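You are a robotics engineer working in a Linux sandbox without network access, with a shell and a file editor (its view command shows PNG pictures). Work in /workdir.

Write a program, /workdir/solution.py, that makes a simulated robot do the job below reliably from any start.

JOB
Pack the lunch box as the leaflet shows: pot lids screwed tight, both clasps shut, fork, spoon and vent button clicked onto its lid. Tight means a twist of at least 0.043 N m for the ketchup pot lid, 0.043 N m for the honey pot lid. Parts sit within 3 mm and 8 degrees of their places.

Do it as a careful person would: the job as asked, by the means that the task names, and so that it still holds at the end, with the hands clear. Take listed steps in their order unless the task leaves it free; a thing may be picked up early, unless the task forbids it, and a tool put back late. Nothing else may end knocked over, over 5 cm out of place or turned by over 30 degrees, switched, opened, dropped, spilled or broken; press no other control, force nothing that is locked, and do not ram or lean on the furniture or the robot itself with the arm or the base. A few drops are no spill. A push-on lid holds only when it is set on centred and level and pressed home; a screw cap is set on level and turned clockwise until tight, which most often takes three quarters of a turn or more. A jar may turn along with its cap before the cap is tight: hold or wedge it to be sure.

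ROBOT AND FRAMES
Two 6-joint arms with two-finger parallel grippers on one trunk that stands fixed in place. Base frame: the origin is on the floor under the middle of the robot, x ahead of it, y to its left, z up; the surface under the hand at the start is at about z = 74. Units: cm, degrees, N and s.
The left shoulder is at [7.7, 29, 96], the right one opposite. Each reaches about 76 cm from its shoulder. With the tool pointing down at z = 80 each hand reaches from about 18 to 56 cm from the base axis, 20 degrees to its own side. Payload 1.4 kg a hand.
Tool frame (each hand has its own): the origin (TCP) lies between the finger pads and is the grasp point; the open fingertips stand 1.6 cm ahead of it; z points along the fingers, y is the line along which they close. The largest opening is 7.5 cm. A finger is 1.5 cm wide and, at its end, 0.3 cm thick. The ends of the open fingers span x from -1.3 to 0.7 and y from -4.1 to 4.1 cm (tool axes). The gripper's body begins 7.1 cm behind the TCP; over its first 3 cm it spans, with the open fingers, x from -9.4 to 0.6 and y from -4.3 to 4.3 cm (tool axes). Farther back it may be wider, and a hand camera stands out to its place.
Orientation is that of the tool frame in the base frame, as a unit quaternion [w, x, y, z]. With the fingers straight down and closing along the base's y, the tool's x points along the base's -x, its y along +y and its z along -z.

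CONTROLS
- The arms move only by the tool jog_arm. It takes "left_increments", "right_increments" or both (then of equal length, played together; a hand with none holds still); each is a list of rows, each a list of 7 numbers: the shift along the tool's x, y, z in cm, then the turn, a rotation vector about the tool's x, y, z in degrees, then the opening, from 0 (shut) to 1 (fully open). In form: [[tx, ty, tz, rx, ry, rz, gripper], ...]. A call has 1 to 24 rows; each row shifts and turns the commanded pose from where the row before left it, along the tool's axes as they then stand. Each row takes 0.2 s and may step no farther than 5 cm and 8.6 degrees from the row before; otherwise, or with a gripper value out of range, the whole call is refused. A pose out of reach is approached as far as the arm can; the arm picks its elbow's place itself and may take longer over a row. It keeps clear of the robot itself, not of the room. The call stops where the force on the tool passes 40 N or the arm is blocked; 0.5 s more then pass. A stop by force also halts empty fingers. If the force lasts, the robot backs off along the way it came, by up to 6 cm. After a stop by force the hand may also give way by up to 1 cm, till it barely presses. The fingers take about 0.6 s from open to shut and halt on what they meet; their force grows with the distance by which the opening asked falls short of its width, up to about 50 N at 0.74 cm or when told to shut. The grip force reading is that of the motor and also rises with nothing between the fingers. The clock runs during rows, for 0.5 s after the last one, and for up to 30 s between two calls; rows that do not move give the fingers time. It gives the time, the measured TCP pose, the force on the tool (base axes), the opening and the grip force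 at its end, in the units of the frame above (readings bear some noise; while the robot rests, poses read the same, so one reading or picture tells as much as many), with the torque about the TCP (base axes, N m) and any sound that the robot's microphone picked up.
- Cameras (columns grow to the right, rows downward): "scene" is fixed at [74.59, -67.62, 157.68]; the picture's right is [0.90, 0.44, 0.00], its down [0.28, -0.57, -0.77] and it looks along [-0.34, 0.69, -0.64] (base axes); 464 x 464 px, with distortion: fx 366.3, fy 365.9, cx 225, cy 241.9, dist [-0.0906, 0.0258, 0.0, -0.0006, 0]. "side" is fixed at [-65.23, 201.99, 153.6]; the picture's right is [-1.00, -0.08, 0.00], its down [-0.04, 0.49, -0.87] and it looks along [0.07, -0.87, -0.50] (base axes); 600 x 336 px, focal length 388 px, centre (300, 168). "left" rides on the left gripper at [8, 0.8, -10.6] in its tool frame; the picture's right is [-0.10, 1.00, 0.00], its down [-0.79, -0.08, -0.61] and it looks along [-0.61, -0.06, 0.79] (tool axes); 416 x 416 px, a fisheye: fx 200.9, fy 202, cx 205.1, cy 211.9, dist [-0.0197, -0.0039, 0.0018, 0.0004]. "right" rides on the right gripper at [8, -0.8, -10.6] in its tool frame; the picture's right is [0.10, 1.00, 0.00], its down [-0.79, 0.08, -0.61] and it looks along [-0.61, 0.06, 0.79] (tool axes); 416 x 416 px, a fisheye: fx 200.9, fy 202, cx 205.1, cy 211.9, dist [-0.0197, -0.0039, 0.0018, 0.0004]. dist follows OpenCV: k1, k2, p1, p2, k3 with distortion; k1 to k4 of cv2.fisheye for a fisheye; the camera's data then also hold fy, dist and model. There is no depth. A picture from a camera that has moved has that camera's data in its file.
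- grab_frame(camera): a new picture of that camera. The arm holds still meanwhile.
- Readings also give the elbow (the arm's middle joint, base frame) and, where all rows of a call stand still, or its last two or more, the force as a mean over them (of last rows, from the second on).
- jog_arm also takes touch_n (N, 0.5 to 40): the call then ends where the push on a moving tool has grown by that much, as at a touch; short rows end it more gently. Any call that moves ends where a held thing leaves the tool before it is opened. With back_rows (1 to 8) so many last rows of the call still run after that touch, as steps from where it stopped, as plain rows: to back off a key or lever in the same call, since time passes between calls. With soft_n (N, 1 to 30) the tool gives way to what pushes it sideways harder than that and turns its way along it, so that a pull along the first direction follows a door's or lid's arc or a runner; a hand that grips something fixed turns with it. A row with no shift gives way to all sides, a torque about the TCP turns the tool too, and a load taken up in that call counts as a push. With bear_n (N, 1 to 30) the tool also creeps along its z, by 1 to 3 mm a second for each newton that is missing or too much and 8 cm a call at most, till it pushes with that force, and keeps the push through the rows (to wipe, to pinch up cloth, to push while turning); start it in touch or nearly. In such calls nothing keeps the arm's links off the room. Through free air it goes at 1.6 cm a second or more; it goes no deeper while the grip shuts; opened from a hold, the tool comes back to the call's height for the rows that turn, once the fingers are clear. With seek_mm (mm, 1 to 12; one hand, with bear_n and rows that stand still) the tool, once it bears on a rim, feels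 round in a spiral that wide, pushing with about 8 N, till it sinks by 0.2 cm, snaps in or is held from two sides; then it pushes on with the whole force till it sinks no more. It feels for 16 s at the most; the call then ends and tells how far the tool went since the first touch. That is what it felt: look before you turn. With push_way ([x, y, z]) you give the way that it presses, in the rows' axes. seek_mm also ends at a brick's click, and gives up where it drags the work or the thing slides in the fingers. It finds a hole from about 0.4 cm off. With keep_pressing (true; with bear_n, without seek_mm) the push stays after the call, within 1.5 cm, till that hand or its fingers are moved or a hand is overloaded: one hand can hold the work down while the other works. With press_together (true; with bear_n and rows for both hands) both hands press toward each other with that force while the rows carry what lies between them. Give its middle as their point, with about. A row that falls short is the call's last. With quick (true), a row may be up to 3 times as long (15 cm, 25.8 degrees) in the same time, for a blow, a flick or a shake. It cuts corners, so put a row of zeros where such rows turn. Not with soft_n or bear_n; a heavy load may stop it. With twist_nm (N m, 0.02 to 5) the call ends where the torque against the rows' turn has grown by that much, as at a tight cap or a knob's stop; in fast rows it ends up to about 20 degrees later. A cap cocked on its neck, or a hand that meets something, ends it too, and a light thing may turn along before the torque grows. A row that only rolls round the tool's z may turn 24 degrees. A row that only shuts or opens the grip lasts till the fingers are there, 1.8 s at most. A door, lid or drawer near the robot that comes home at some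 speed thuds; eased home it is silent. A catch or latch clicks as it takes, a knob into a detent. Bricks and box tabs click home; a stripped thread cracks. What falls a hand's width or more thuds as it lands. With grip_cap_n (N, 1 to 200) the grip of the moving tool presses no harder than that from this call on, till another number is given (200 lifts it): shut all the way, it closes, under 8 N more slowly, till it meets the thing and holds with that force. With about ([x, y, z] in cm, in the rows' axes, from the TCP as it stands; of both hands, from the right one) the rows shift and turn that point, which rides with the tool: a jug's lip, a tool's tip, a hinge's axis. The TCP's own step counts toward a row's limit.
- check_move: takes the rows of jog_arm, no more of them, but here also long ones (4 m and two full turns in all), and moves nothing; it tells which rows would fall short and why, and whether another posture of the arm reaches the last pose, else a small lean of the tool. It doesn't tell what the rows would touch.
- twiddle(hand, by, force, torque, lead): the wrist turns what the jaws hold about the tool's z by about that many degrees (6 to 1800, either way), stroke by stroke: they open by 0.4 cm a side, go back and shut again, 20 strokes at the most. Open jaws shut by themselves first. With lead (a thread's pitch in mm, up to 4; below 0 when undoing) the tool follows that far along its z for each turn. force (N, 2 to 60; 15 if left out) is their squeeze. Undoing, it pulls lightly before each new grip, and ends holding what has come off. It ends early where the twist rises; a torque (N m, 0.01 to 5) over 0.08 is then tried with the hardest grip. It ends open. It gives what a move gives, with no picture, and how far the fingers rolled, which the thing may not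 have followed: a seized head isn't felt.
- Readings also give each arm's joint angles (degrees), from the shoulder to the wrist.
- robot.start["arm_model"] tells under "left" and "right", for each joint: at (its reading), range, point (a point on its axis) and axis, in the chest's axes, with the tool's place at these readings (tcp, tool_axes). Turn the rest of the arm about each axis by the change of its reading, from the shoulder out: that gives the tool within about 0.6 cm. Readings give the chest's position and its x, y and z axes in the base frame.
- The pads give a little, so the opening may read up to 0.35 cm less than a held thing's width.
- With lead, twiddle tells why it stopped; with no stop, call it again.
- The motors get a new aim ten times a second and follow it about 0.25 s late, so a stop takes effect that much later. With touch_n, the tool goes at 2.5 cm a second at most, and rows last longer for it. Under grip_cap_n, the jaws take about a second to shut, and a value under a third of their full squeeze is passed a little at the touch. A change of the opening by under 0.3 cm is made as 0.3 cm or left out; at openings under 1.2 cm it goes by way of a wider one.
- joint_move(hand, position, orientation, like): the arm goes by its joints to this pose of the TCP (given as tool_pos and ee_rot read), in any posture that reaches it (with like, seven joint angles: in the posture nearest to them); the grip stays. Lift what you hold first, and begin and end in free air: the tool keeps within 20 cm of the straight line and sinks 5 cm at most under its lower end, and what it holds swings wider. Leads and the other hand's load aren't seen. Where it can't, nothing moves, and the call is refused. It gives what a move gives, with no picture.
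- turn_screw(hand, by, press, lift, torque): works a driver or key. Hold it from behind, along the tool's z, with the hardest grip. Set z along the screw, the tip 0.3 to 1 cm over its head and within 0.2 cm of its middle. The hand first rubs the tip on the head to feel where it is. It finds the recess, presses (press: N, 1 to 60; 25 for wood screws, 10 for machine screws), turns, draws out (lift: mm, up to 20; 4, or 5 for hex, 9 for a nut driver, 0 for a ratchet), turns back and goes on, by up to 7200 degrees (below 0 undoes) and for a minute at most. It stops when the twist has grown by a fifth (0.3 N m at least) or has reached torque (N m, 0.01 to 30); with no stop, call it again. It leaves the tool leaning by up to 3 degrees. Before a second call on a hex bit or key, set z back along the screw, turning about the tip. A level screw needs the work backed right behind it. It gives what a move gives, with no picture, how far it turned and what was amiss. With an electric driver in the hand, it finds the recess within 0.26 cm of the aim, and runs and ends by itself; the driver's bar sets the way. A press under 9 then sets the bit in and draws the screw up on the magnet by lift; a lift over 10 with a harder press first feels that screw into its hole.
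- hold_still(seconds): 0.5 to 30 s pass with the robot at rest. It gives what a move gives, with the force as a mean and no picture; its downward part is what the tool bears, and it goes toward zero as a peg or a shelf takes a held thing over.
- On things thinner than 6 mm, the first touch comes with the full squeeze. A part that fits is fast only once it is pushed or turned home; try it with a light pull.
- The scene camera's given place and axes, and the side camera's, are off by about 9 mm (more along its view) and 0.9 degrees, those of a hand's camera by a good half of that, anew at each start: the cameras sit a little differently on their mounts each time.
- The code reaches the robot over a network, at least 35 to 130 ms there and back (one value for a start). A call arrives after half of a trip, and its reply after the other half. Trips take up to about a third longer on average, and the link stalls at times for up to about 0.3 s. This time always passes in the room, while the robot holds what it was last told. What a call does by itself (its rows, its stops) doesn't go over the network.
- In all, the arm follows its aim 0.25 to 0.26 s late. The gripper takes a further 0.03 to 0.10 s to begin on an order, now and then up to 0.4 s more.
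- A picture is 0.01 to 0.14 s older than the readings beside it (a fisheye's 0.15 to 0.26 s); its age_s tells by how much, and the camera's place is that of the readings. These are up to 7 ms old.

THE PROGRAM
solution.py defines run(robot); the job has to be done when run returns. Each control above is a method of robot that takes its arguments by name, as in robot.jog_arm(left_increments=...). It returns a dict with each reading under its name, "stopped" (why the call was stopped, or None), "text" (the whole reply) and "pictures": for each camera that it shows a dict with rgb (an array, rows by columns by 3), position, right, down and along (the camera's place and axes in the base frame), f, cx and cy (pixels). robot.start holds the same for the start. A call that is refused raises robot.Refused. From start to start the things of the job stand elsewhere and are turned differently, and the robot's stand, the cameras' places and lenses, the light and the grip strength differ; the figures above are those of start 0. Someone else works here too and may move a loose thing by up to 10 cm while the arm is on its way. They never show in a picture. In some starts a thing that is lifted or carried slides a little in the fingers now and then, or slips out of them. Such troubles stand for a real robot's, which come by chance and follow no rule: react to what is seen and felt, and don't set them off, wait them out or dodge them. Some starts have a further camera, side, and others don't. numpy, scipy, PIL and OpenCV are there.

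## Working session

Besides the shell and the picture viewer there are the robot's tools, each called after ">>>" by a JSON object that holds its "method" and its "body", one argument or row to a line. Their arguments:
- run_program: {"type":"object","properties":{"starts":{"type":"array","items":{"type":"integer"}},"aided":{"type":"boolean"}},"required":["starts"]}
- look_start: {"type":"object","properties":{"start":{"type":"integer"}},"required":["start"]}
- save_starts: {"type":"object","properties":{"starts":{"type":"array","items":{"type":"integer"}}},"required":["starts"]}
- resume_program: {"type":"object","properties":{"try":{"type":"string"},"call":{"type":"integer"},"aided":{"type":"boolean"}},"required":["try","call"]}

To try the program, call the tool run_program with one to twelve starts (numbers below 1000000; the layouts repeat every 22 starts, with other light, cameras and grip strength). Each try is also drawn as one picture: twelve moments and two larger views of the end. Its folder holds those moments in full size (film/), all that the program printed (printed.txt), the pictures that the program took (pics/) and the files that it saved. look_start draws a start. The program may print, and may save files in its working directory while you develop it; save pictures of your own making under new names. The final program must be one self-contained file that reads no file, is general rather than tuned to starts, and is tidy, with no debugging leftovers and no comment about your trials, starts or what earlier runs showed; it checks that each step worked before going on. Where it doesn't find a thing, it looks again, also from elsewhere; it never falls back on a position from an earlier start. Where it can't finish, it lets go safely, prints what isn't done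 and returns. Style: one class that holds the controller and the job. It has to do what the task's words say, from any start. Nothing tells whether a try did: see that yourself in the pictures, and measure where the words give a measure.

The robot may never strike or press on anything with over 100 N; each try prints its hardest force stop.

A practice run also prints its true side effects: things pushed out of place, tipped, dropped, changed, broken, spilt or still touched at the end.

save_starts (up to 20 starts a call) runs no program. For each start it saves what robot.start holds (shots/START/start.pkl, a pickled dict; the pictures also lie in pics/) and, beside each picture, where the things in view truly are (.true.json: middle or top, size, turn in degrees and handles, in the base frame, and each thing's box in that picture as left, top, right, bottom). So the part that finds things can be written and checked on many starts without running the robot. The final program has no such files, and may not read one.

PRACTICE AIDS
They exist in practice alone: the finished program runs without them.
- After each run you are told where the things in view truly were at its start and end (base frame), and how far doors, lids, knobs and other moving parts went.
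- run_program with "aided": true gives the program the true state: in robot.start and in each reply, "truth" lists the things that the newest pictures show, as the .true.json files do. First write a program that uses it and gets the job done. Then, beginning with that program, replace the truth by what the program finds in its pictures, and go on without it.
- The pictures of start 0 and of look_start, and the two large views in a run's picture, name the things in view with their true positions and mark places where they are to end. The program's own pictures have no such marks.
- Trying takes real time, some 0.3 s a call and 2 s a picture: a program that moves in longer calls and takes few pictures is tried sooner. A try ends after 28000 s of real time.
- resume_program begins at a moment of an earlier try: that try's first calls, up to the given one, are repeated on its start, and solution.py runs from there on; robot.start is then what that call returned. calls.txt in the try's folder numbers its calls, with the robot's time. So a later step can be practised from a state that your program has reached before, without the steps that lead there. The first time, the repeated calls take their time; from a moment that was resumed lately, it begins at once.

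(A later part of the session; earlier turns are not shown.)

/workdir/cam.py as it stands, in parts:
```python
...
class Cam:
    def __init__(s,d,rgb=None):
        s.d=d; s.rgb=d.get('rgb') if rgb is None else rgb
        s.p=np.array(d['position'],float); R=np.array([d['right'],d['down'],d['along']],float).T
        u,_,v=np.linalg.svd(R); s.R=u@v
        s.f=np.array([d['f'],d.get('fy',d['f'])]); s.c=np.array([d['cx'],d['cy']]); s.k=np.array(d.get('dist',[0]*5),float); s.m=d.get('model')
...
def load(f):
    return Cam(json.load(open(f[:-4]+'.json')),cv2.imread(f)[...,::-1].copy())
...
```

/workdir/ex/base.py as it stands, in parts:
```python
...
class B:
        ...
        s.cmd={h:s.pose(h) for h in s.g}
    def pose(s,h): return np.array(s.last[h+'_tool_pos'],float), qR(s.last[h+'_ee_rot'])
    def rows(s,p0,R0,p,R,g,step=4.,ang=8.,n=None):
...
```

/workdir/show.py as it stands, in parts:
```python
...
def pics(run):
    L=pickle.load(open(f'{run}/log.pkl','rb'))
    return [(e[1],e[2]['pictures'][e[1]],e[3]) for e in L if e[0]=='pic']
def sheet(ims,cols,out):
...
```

View /workdir/v/a.png

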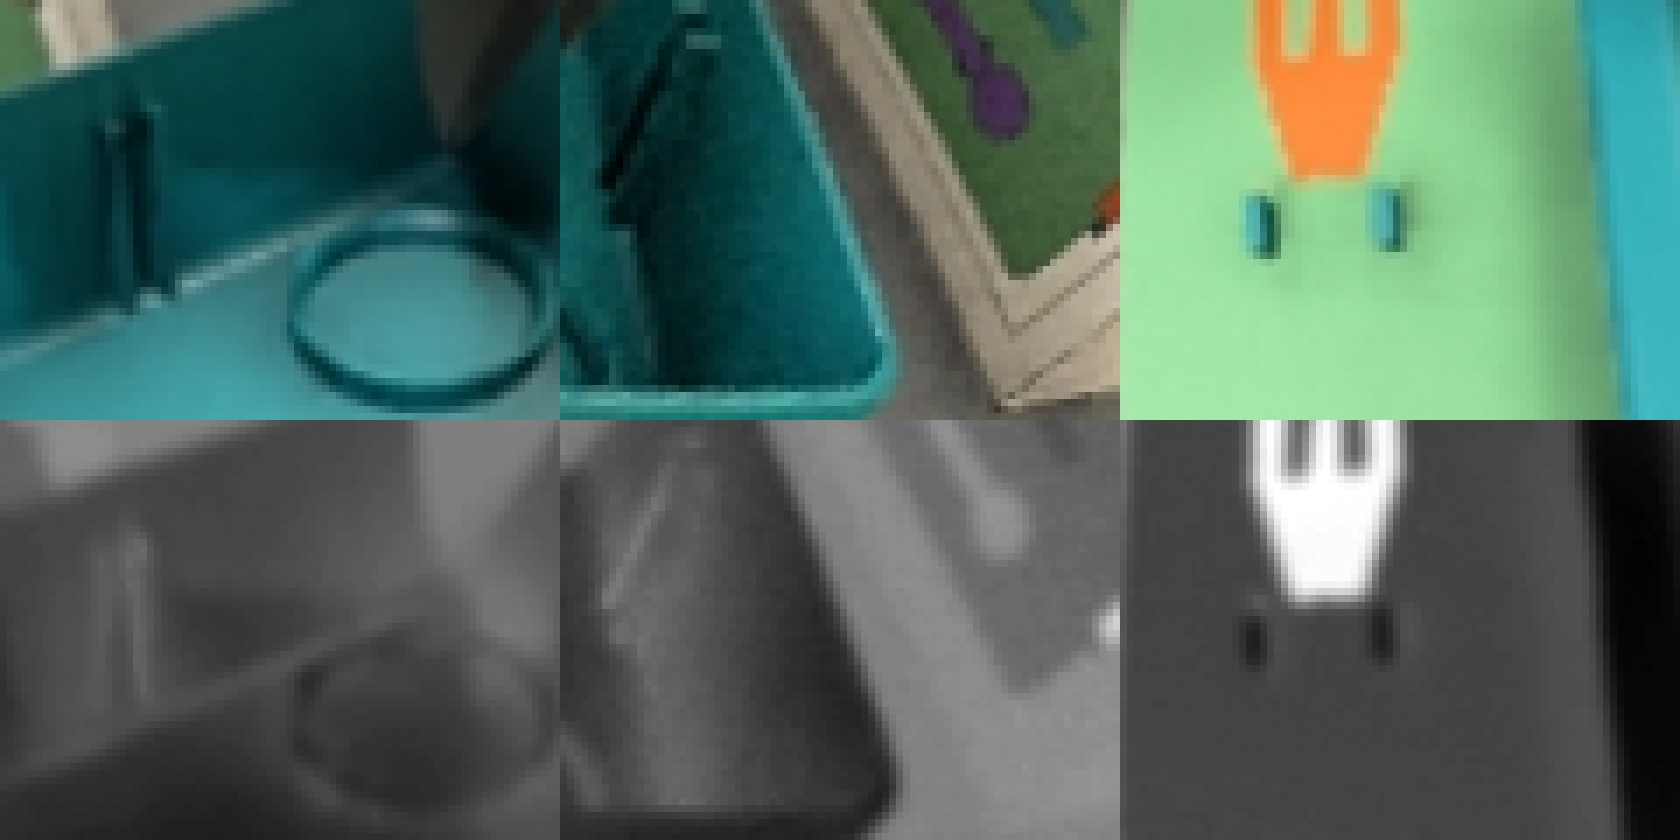

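```bash
cd /workdir; mkdir -p src; cat > src/a_geom.py <<'E'
"""Packs the lunch box as its leaflet shows.

Units are cm, degrees and N.  Poses are 4 x 4 matrices in the base frame.
"""
from types import SimpleNamespace as Record

import cv2
import numpy as np
from scipy.spatial import ConvexHull
from scipy.spatial.transform import Rotation

# ---------------------------------------------------------------- poses

X, Y, Z = np.eye(3)


def rot(vector):
    """Rotation matrix of a rotation vector in degrees."""
    return cv2.Rodrigues(np.radians(np.asarray(vector, float)))[0]


def rotvec(matrix):
    return np.degrees(Rotation.from_matrix(matrix[:3, :3]).as_rotvec())


def pose(position=(0, 0, 0), turn=(0, 0, 0)):
    out = np.eye(4)
    out[:3, :3] = rot(turn) if np.ndim(turn) == 1 else turn
    out[:3, 3] = position
    return out


def inv(T):
    return pose(-T[:3, :3].T @ T[:3, 3], T[:3, :3].T)


def carry(T, points):
    return np.asarray(points, float) @ T[:3, :3].T + T[:3, 3]


def nudged(T, step):
    """T shifted by step[:3] and turned about its own origin by step[3:], in base axes."""
    step = np.asarray(step, float)
    return pose(T[:3, 3] + step[:3], rot(step[3:]) @ T[:3, :3])


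def moved(T, shift):
    return pose(T[:3, 3] + shift, T[:3, :3])


def gap(A, B):
    """The step that nudges B into A."""
    return np.r_[A[:3, 3] - B[:3, 3], rotvec(A[:3, :3] @ B[:3, :3].T)]


def between(A, B, part):
    return nudged(A, gap(B, A) * part)


def heading(T):
    return np.degrees(np.arctan2(T[1, 0], T[0, 0]))


def lean(T):
    return np.degrees(np.arccos(np.clip(T[2, 2], -1, 1)))


def wrapped(angle, period=360):
    return (angle + period / 2) % period - period / 2


def norm(v):
    return np.linalg.norm(v, axis=-1)


def unit(v):
    return v / np.maximum(norm(v), 1e-9)[..., None]


# ---------------------------------------------------------------- the arms

SIDE = {"left": 1, "right": -1}
DOWN = np.diag([-1.0, 1.0, -1.0])
WRIST_TO_TCP = np.array([4.4, 0, 16.63])
UPPER_ARM, FOREARM, WRIST_LINK = 26.4, np.array([24.5, 0, 6.0]), 7.4
JOINT_LOW = np.array([-148, -88, 22, -88, 2, -118])
JOINT_HIGH = np.array([173, 118, 175, 88, 178, 118])


def tool_axes(yaw=0.0, pitch=0.0):
    """Fingers down, then swung away from the camera by pitch and turned by yaw."""
    return rot(yaw * Z) @ rot(-pitch * Y) @ DOWN


def chain(hand, q):
    """Place and axis of each joint, and the tool's pose."""
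    s = SIDE[hand]
    links = (((6, 30 * s, 96), -s * Z, q[0]), ((2, 0, 0), Y, q[1]),
             (UPPER_ARM * Z, Y, q[2] - 90), (FOREARM, Y, q[3] - 90),
             (-WRIST_LINK * Z, s * X, q[4] - 90), ((0, 0, 0), s * Z, q[5]))
    T, places, axes = np.eye(4), [], []
    for offset, axis, angle in links:
        T = T @ pose(offset, axis * angle)
        places.append(T[:3, 3])
        axes.append(T[:3, :3] @ axis)
    return np.array(places), np.array(axes), T @ pose(DOWN @ WRIST_TO_TCP, DOWN)


def forward(hand, q):
    return chain(hand, q)[2]


def inverse(hand, T):
    """Joint angles of a tool pose, elbow up; None beyond the arm's length."""
    s = SIDE[hand]
    wrist = carry(T, -WRIST_TO_TCP) - (6, 30 * s, 96)
    swing = np.arctan2(wrist[1], wrist[0])
    M = rot(-np.degrees(swing) * Z) @ T[:3, :3] @ DOWN
    pitch, side = np.arctan2(M[0, 2], M[2, 2]), -np.arcsin(np.clip(M[1, 2], -1, 1))
    roll = np.arctan2(M[1, 0], M[1, 1])
    out = np.hypot(wrist[0], wrist[1]) - 2 + WRIST_LINK * np.sin(pitch)
    up = wrist[2] + WRIST_LINK * np.cos(pitch)
    fore = norm(FOREARM)
    cosine = (out ** 2 + up ** 2 - UPPER_ARM ** 2 - fore ** 2) / (2 * UPPER_ARM * fore)
    if abs(cosine) > 1:
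        return None
    bend = np.arccos(cosine)
    shoulder = np.arctan2(out, up) - np.arctan2(fore * np.sin(bend), UPPER_ARM + fore * cosine)
    elbow = bend + np.arctan2(FOREARM[2], FOREARM[0])
    return np.degrees([-s * swing, shoulder, elbow, pitch - shoulder - elbow + np.pi,
                       np.pi / 2 + s * side, s * roll])
E
cat > src/b_vision.py <<'E'
# ---------------------------------------------------------------- solids


def solid(points, colour=None):
    """A convex solid: its planes, and its edges with the faces at their sides."""
    points = np.asarray(points, float)
    hull = ConvexHull(points)
    faces = np.repeat(np.arange(len(hull.simplices)), 3)
    others = hull.neighbors.ravel()
    ends = np.stack([np.roll(hull.simplices, k, 1).ravel() for k in (1, 2)], 1)
    bent = np.sum(hull.equations[faces, :3] * hull.equations[others, :3], 1) < 1 - 1e-7
    keep = bent & (faces < others)
    middle = (points.min(0) + points.max(0)) / 2
    return Record(points=points[hull.vertices], ends=points[ends[keep]], colour=colour,
                  sides=hull.equations[np.stack([faces[keep], others[keep]], 1)],
                  planes=np.unique(hull.equations.round(4), axis=0), inside=points.mean(0),
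                  middle=middle, radius=norm(points - middle).max())


def slab(size, at=(0, 0, 0), corner=0.0, edge=0.0):
    """Points of a block about `at`, with rounded upright corners and rounded rims."""
    half, out = np.array(size) / 2, []
    corner = max(corner, edge)
    for a in np.radians([0, 45, 90] if edge else [0]):
        inset, z = edge * (1 - np.cos(a)), half[2] - edge * (1 - np.sin(a))
        for b in np.radians(np.linspace(0, 90, 5 if corner > 0.3 else 3) if corner else [0]):
            p = half[:2] - corner + (corner - inset) * np.array([np.cos(b), np.sin(b)])
            out += [(i * p[0], j * p[1], k * z) for i in (-1, 1) for j in (-1, 1) for k in (-1, 1)]
    return np.array(out) + at


def lathe(profile, at=(0, 0, 0), stretch=1.0, count=32):
    """Points of a round body from (radius, height) pairs; stretch makes it oval along x."""
    a = np.arange(count) * 2 * np.pi / count
    grow = 2 / (1 + np.cos(np.pi / count))
    return np.concatenate([np.c_[r * grow * stretch * np.cos(a), r * grow * np.sin(a), z + 0 * a]
                           for r, z in profile]) + at


def entry(body, T, origin, directions):
    """How far along each ray the solid at pose T begins; infinite where it is missed."""
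    start = T[:3, :3].T @ (origin - T[:3, 3])
    rays = directions @ T[:3, :3]
    out = np.full(len(rays), np.inf)
    to_middle = body.middle - start
    along = rays @ to_middle
    near = (to_middle @ to_middle - along ** 2 < body.radius ** 2) & (along > -body.radius)
    if near.any():
        slope = rays[near] @ body.planes[:, :3].T
        t = -(body.planes[:, :3] @ start + body.planes[:, 3]) / np.where(slope == 0, 1e-12, slope)
        first = np.where(slope < 0, t, -np.inf).max(1)
        last = np.where(slope >= 0, t, np.inf).min(1)
        out[near] = np.where((first < last) & (last > 0), first, np.inf)
    return out


# ---------------------------------------------------------------- pictures

# Hue, its leeway, and the saturations between which a pixel begins to count.
COLOURS = {"teal": (183, 17, 0.16, 0.36), "green": (122, 32, 0.12, 0.28),
           "blue": (217, 14, 0.18, 0.36), "purple": (268, 24, 0.16, 0.32),
           "pink": (341, 15, 0.2, 0.38), "red": (4, 12, 0.28, 0.5),
           "orange": (21, 9, 0.38, 0.55), "amber": (41, 14, 0.42, 0.62),
           "yellow": (47, 17, 0.26, 0.44), "cream": (50, 13, 0.18, 0.32)}


def make_view(picture, T, gains=(1, 1, 1)):
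    """A fisheye picture, taken from camera pose T, with what the fitting needs of it."""
    rgb = picture["rgb"].astype(np.float32) * np.float32(gains)
    soft = cv2.GaussianBlur(rgb, (0, 0), 0.7)
    rows, columns = np.indices(rgb.shape[:2])
    centre = np.array([picture["cx"], picture["cy"]], float)
    return Record(T=T, f=np.array([picture["f"], picture["fy"]], float), centre=centre,
                  dist=np.array(picture["dist"], float), rgb=rgb, soft=soft, tints={},
                  hsv=cv2.cvtColor(soft / 255, cv2.COLOR_RGB2HSV),
                  mix=cv2.cvtColor(rgb, cv2.COLOR_RGB2YCrCb) * np.float32([0.3, 1, 1]),
                  valid=np.hypot(columns - centre[0], rows - centre[1]) < 1.07 * picture["f"],
                  blockers=[])


def stretch(view, angle):
    k, a2 = view.dist, angle ** 2
    return 1 + a2 * (k[0] + a2 * (k[1] + a2 * (k[2] + a2 * k[3])))


def project(view, points):
    local = (points - view.T[:3, 3]) @ view.T[:3, :3]
    off = np.maximum(norm(local[..., :2]), 1e-9)
    angle = np.arctan2(off, local[..., 2])
    return local[..., :2] * (angle * stretch(view, angle) / off)[..., None] * view.f + view.centre


def sight(view, pixels):
    """Unit directions, in base axes, that the pixels look along."""
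    flat = (np.asarray(pixels, float) - view.centre) / view.f
    angle = bent = np.maximum(norm(flat), 1e-9)
    for _ in range(4):
        angle = bent / stretch(view, angle)
    local = np.concatenate([flat * (np.sin(angle) / bent)[..., None], np.cos(angle)[..., None]], -1)
    return local @ view.T[:3, :3].T


def at_height(view, pixels, z):
    way = sight(view, pixels)
    return view.T[:3, 3] + way * ((z - view.T[2, 3]) / np.minimum(way[..., 2], -1e-3))[..., None]


def sample(image, pixels):
    grid = np.ascontiguousarray(pixels, np.float32).reshape(len(pixels), -1, 2)
    out = cv2.remap(image, grid, None, cv2.INTER_LINEAR, borderMode=cv2.BORDER_REPLICATE)
    return out.reshape(pixels.shape[:-1] + image.shape[2:])


def in_picture(view, pixels):
    size = np.array(view.valid.shape[::-1])
    index = np.clip(np.rint(pixels), 0, size - 1).astype(int)
    return view.valid[index[..., 1], index[..., 0]] & ((pixels > 2) & (pixels < size - 3)).all(-1)


def ramp(x, low, high):
    return np.clip((x - low) / (high - low), 0, 1)


def tint(view, colour):
    """How well each pixel has this colour, from 0 to 1."""
    if colour not in view.tints:
        hue, saturation, value = cv2.split(view.hsv)
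        if colour == "dark":
            match = (1 - ramp(value, 0.2, 0.5)) * (1 - ramp(saturation * value, 0.08, 0.2))
        elif colour == "white":
            around = cv2.medianBlur(np.uint8(np.clip(value, 0, 1) * 255), 61) / np.float32(255)
            match = ramp(value / (around + 0.02), 1.0, 1.35) * (1 - ramp(saturation, 0.2, 0.33))
        else:
            middle, leeway, low, high = COLOURS[colour]
            match = (1 - ramp(np.abs(wrapped(hue - middle)), 0.8 * leeway, 1.5 * leeway)) \
                * ramp(saturation, low, high) * ramp(saturation * value, 0.03, 0.07)
        view.tints[colour] = match.astype(np.float32)
    return view.tints[colour]


# ---------------------------------------------------------------- fitting outlines


def outline(view, bodies, T, spacing=2.5, margin=2.0):
    """Points on the bodies' outline that nothing hides, with their pixels and outward normals."""
    eye = view.T[:3, 3]
    local_eye = T[:3, :3].T @ (eye - T[:3, 3])
    points, outward, owner = [], [], []
    for index, body in enumerate(bodies):
        facing = body.sides[..., :3] @ local_eye + body.sides[..., 3] > 0
        ends = body.ends[facing[:, 0] != facing[:, 1]]
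        if not len(ends):
            continue
        a, b = unit(ends[:, 0] - local_eye), unit(ends[:, 1] - local_eye)
        length = np.r_[0, np.cumsum(norm(a - b))] * view.f[0]
        steps = np.arange(spacing / 2, length[-1], spacing)
        edge = np.searchsorted(length, steps) - 1
        part = (steps - length[edge]) / (length[edge + 1] - length[edge])
        found = ends[edge, 0] + part[:, None] * (ends[edge, 1] - ends[edge, 0])
        normal = unit(np.cross(a, b))[edge]
        points.append(found)
        outward.append(normal * np.sign(np.sum(normal * (found - body.inside), 1))[:, None])
        owner.append(np.full(len(found), index))
    if not points:
        return None
    points, owner = carry(T, np.concatenate(points)), np.concatenate(owner)
    outward = np.concatenate(outward) @ T[:3, :3].T
    pixels, distance = project(view, points), norm(points - eye)
    along = project(view, points + 0.01 * np.cross(outward, unit(points - eye))) - pixels
    normals = unit(along[:, ::-1] * (1, -1))
    normals *= np.sign(np.sum(normals * (project(view, points + 0.01 * outward) - pixels), 1))[:, None]
    keep = in_picture(view, pixels + 3 * normals) & in_picture(view, pixels - 3 * normals)
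    if keep.sum() < 3:
        return None
    points, pixels, normals, distance, owner = (v[keep] for v in (points, pixels, normals, distance, owner))
    outer, inner = sight(view, pixels + margin * normals), sight(view, pixels - margin * normals)
    colours = np.array([body.colour for body in bodies])[owner]
    keep = np.ones(len(points), bool)
    for index, body in enumerate(bodies if len(bodies) > 1 else ()):
        reach = entry(body, T, eye, outer)
        hides = np.where(colours == body.colour, reach < np.inf, reach < distance)
        keep &= ~(hides & (owner != index))
    for body, place in view.blockers:
        reach = entry(body, place, eye, np.r_[outer, inner]).reshape(2, -1)
        keep &= (reach.min(0) > distance - 0.1) & ((colours != body.colour) | (reach[0] == np.inf))
    if keep.sum() < 3:
        return None
    return Record(points=points[keep], pixels=pixels[keep], normals=normals[keep], colours=colours[keep])


def find_edges(view, line, reach):
    """Where, along each normal, the picture shows the outline, and how clearly."""
    fine = reach <= 3
    step = 0.5 if fine else 1.0
    offsets = np.arange(-reach - 3, reach + 3.01, step)
    grid = line.pixels[:, None] + offsets[:, None] * line.normals[:, None]
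    match = np.zeros(grid.shape[:2], np.float32)
    for colour in set(line.colours):
        match[line.colours == colour] = sample(tint(view, colour), grid[line.colours == colour])
    pad = int(3 / step)
    total = np.cumsum(np.pad(match, ((0, 0), (1, 0))), 1)
    index = np.arange(pad, len(offsets) - pad)
    drop = (total[:, index] - total[:, index - pad] - total[:, index + pad + 1] + total[:, index + 1]) / pad
    seen = in_picture(view, grid[:, index])
    if fine:
        mix = sample(view.mix, grid)
        change = mix[:, index - 1] + mix[:, index - 2] - mix[:, index + 1] - mix[:, index + 2]
        strength = norm(change)
        pale = np.isin(line.colours, ("dark", "white"))
        strength[pale] = change[pale, :, 0] * np.where(line.colours[pale] == "dark", -2, 2)[:, None]
        score = np.maximum(strength, 0) * seen
    else:
        score = np.maximum(drop, 0) * seen
    best = np.argmax(score * (1 - 0.4 * (offsets[index] / reach) ** 2), 1).clip(1, len(index) - 2)
    rows = np.arange(len(best))
    for _ in range(2):
        best = (best + np.argmax([score[rows, best + k] for k in (-1, 0, 1)], 0) - 1).clip(1, len(index) - 2)
    before, peak, after = (score[rows, best + k] for k in (-1, 0, 1))
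    shift = np.clip(0.5 * (before - after) / np.minimum(before - 2 * peak + after, -1e-6), -1, 1)
    weight = ramp(peak, 4, 16) * ramp(drop[rows, best], -0.05, 0.3) if fine else ramp(peak, 0.1, 0.6)
    return offsets[index][best] + shift * step, weight * (peak >= np.maximum(before, after))


def fit(views, bodies, T, spread, reaches=(10, 6, 3, 2, 2), prior=None):
    """Moves the bodies from pose T until their outline lies on the pictures' edges.

    spread is how far the pose may be from the prior (six numbers, or a covariance).
    The result tells the pose, its covariance, and how much of the outline was met.
    """
    prior = T if prior is None else prior
    belief = np.linalg.inv(spread) if np.ndim(spread) == 2 else np.diag(1 / np.square(spread))
    out = Record(T=T, cov=np.linalg.inv(belief), support=0.0, count=0, miss=np.inf)
    for reach in reaches:
        slopes, errors, weights = [], [], []
        for view in views:
            line = outline(view, bodies, out.T, spacing=2.5 if reach <= 3 else 4.0)
            if line is None:
                continue
            error, weight = find_edges(view, line, reach)
            by_shift = np.stack([np.sum((project(view, line.points + 0.01 * axis) - line.pixels)
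                                        * line.normals, 1) for axis in (X, Y, Z)], 1) / 0.01
            by_turn = np.radians(np.cross(line.points - out.T[:3, 3], by_shift))
            slopes.append(np.c_[by_shift, by_turn])
            errors.append(error)
            weights.append(weight)
        if not slopes:
            return out
        slope, error, weight = (np.concatenate(v) for v in (slopes, errors, weights))
        step, off = np.zeros(6), gap(out.T, prior)
        noise = 0.7 if reach <= 3 else 0.4 * reach
        for width in (1.0 * reach, 0.5 * reach, 0.3 * reach, 0.25 * reach):
            trust = weight / (1 + ((error - slope @ step) / width) ** 2) ** 2 / noise ** 2
            normal = slope.T @ (slope * trust[:, None]) + belief
            step = np.linalg.solve(normal, slope.T @ (trust * error) - belief @ off)
        left = np.abs(error - slope @ step)
        met = weight * (left < 1.2)
        out = Record(T=nudged(out.T, step), cov=np.linalg.inv(normal), support=met.mean(),
                     count=met.sum(), miss=np.sqrt(met @ left ** 2 / max(met.sum(), 1e-6)))
    return out
E
cat > dev.py <<'E'
import glob,pickle,json,sys,os,time
for f in sorted(glob.glob('/workdir/src/[a-c]_*.py')): exec(compile(open(f).read(),f,'exec'))
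np.set_printoptions(precision=2,suppress=True,linewidth=200)
def campose(p):
    u,_,v=np.linalg.svd(np.array([p['right'],p['down'],p['along']],float).T); return pose(p['position'],u@v)
def toolpose(r,h):
    q=r[h+'_ee_rot']; return pose(r[h+'_tool_pos'],Rotation.from_quat([*q[1:],q[0]]).as_matrix())
def runpics(run):
    L=pickle.load(open(f'{run}/log.pkl','rb'))
    return [(e[1],e[2]['pictures'][e[1]],e[3]) for e in L if e[0]=='pic']
def draw(view,items,sc=3,crop=None,pts=(),flip=True):
    im=cv2.resize(np.clip(view.rgb[...,::-1],0,255).astype(np.uint8),None,fx=sc,fy=sc,interpolation=cv2.INTER_CUBIC)
    for bodies,T in items:
        l=outline(view,bodies,T,spacing=2.)
        if l is None: continue
        e,w=find_edges(view,l,2)
        for p,ee,ww in zip(l.pixels,e,w):
            cv2.circle(im,tuple(np.int32(((p+.5)*sc-.5)*16)),12 if sc<4 else 20,(255,255,255) if ww>.5 and abs(ee)<1 else (255,0,255),-1,cv2.LINE_AA,4)
    for P in pts:
        for p in project(view,np.array(P,float)): cv2.circle(im,tuple(np.int32(((p+.5)*sc-.5)*16)),14,(0,255,255),-1,cv2.LINE_AA,4)
    if crop is not None:
        x0,y0,x1,y1=[int(v) for v in crop]; o=np.zeros(((y1-y0)*sc,(x1-x0)*sc,3),np.uint8)
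        a=im[max(y0,0)*sc:y1*sc,max(x0,0)*sc:x1*sc]; o[max(-y0,0)*sc:,max(-x0,0)*sc:][:a.shape[0],:a.shape[1]]=a; im=o
    return np.ascontiguousarray(im[::-1,::-1] if flip else im)
def sheet(ims,cols,out='/workdir/v/a.png'):
    ims=list(ims)
    while len(ims)%cols: ims.append(ims[0]*0)
    cv2.imwrite(out,np.vstack([np.hstack(ims[i:i+cols]) for i in range(0,len(ims),cols)]))
def label(im,t,y=22):
    cv2.putText(im,str(t),(4,y),0,.6,(0,0,0),4); cv2.putText(im,str(t),(4,y),0,.6,(255,255,255),1); return im
E
cat > t_box.py <<'E'
from dev import *
P=runpics('runs/007_start0')
BOX=[solid(slab((23.5,15,5.6),(0,0,2.8),0.8),'teal')]
T0=pose((50.6,1.6,74.8),(0,0,-96))
def fingers(w):
    return [solid([(x,s*(w/2+t),z) for x,t,z in ((0.7,0,1.6),(-1,0,1.6),(0.7,.35,1.6),(.7,0,-7),(-7,0,-7),(.7,3.5,-7),(-7,3.5,-7))],'dark') for s in (1,-1)]+[solid(slab((10,9,10),(-4.4,0,-12)),'dark')]
ims=[]
for i in (0,1,2,3,4,5,6,7,8,28,30,31,45,41):
    h,p,r=P[i]; v=make_view(p,campose(p)); v.blockers=[(b,toolpose(r,h)) for b in fingers(r[h+'_width'])]
    t=time.time(); f=fit([v],BOX,T0,(2,2,2,4,4,4),(24,16,10,6,3,3,2,2)); t=time.time()-t
    cam=T0@inv(f.T)@v.T; Tt=toolpose(r,h); Tn=cam@inv(v.T)@Tt
    print(i,h,gap(Tn,Tt),np.sqrt(np.diag(f.cov))*10,'sup %.2f n %d miss %.2f t %.2f'%(f.support,f.count,f.miss,t),r[h+'_joint angles'])
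    ims.append(label(draw(v,[(BOX,f.T)],2,(0,0,416,270)),i))
sheet([ims[k] for k in (0,1,3,4,9,11)],2)
E
python3 t_box.py
```

```text
0 left [-1.39  1.23  0.19  1.79 -3.58  0.4 ] [0.18 0.14 0.21 2.04 1.71 1.61] sup 0.68 n 173 miss 0.46 t 0.02 [33.4, 48.7, 0.0, 64.2, 42.3, 91.7, 3.6]
1 left [-0.44  0.97 -0.43  3.95  0.09  0.91] [0.27 0.16 0.32 1.71 2.85 0.65] sup 0.98 n 222 miss 0.36 t 0.02 [33.1, 63.8, 0.0, 27.4, 75.5, 83.7, -25.7]
2 left [-0.54  0.98 -0.07  1.89 -1.78  1.87] [0.2  0.13 0.21 1.65 1.65 1.29] sup 0.80 n 197 miss 0.36 t 0.02 [33.7, 31.1, 0.0, 95.3, 14.5, 92.0, 2.5]
3 left [-1.5   1.44 -0.79  4.4   2.68  0.6 ] [0.32 0.18 0.25 2.31 3.1  0.76] sup 0.83 n 170 miss 0.25 t 0.02 [23.3, 70.9, 0.0, 21.6, 75.9, 89.0, -6.5]
4 left [-0.55  1.65 -0.19 -3.85 -7.19  4.7 ] [0.27 0.29 0.34 2.25 3.63 1.72] sup 0.51 n 80 miss 0.39 t 0.02 [24.5, 55.8, 0.0, 55.4, 67.1, 80.6, -74.6]
5 left [ 0.34  0.84 -0.1   3.35  1.03 -0.06] [0.27 0.26 0.23 1.23 2.73 1.91] sup 0.72 n 121 miss 0.44 t 0.02 [14.4, 51.4, 0.0, 63.0, 63.5, 55.5, -84.6]
6 left [-0.26  0.96  0.38  2.84  0.01  0.86] [0.34 0.32 0.33 2.17 3.57 1.1 ] sup 0.83 n 142 miss 0.37 t 0.02 [18.7, 63.1, 0.0, 33.7, 73.1, 87.9, -11.6]
7 left [-0.49  1.88 -0.34 -2.81 -3.55  3.65] [0.37 0.47 0.46 2.23 4.08 2.22] sup 0.65 n 86 miss 0.47 t 0.02 [20.0, 51.9, 0.0, 58.0, 69.0, 80.4, -79.5]
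8 left [ 0.37  0.94 -0.2   2.85  1.09 -0.21] [0.35 0.38 0.29 1.34 2.62 2.14] sup 0.78 n 113 miss 0.36 t 0.02 [9.6, 50.3, 0.0, 60.0, 70.7, 55.8, -90.5]
28 right [-1.12  0.67  1.11 -2.25 -4.05  1.46] [0.35 0.35 0.35 1.62 2.77 2.03] sup 0.60 n 110 miss 0.46 t 0.02 [17.6, 29.3, 0.0, 99.3, 21.0, 93.2, 6.8]
30 right [-0.37  0.59  0.88 -1.65 -3.08  1.64] [0.3  0.28 0.31 1.4  2.67 1.98] sup 0.53 n 115 miss 0.42 t 0.02 [29.5, 34.1, 0.0, 93.7, 22.9, 99.3, 16.9]
31 right [-0.45  0.86  0.52 -0.04 -3.68  2.94] [0.21 0.2  0.16 0.99 2.85 1.41] sup 0.69 n 124 miss 0.33 t 0.02 [26.6, 44.8, 0.0, 73.4, 49.1, 74.6, -51.5]
45 right [-1.03  0.32  0.87  0.83 -2.85  3.31] [0.3  0.28 0.48 2.87 5.83 2.02] sup 0.78 n 129 miss 0.40 t 0.02 [39.5, 33.9, 0.0, 75.6, 71.3, 90.3, -49.9]
41 left [-0.74  1.57 -0.71  2.95  0.02  1.39] [0.62 1.02 0.6  2.52 3.57 2.76] sup 0.77 n 102 miss 0.32 t 0.02 [4.1, 2.5, 0.0, 113.1, 60.2, 41.2, -83.1]
```

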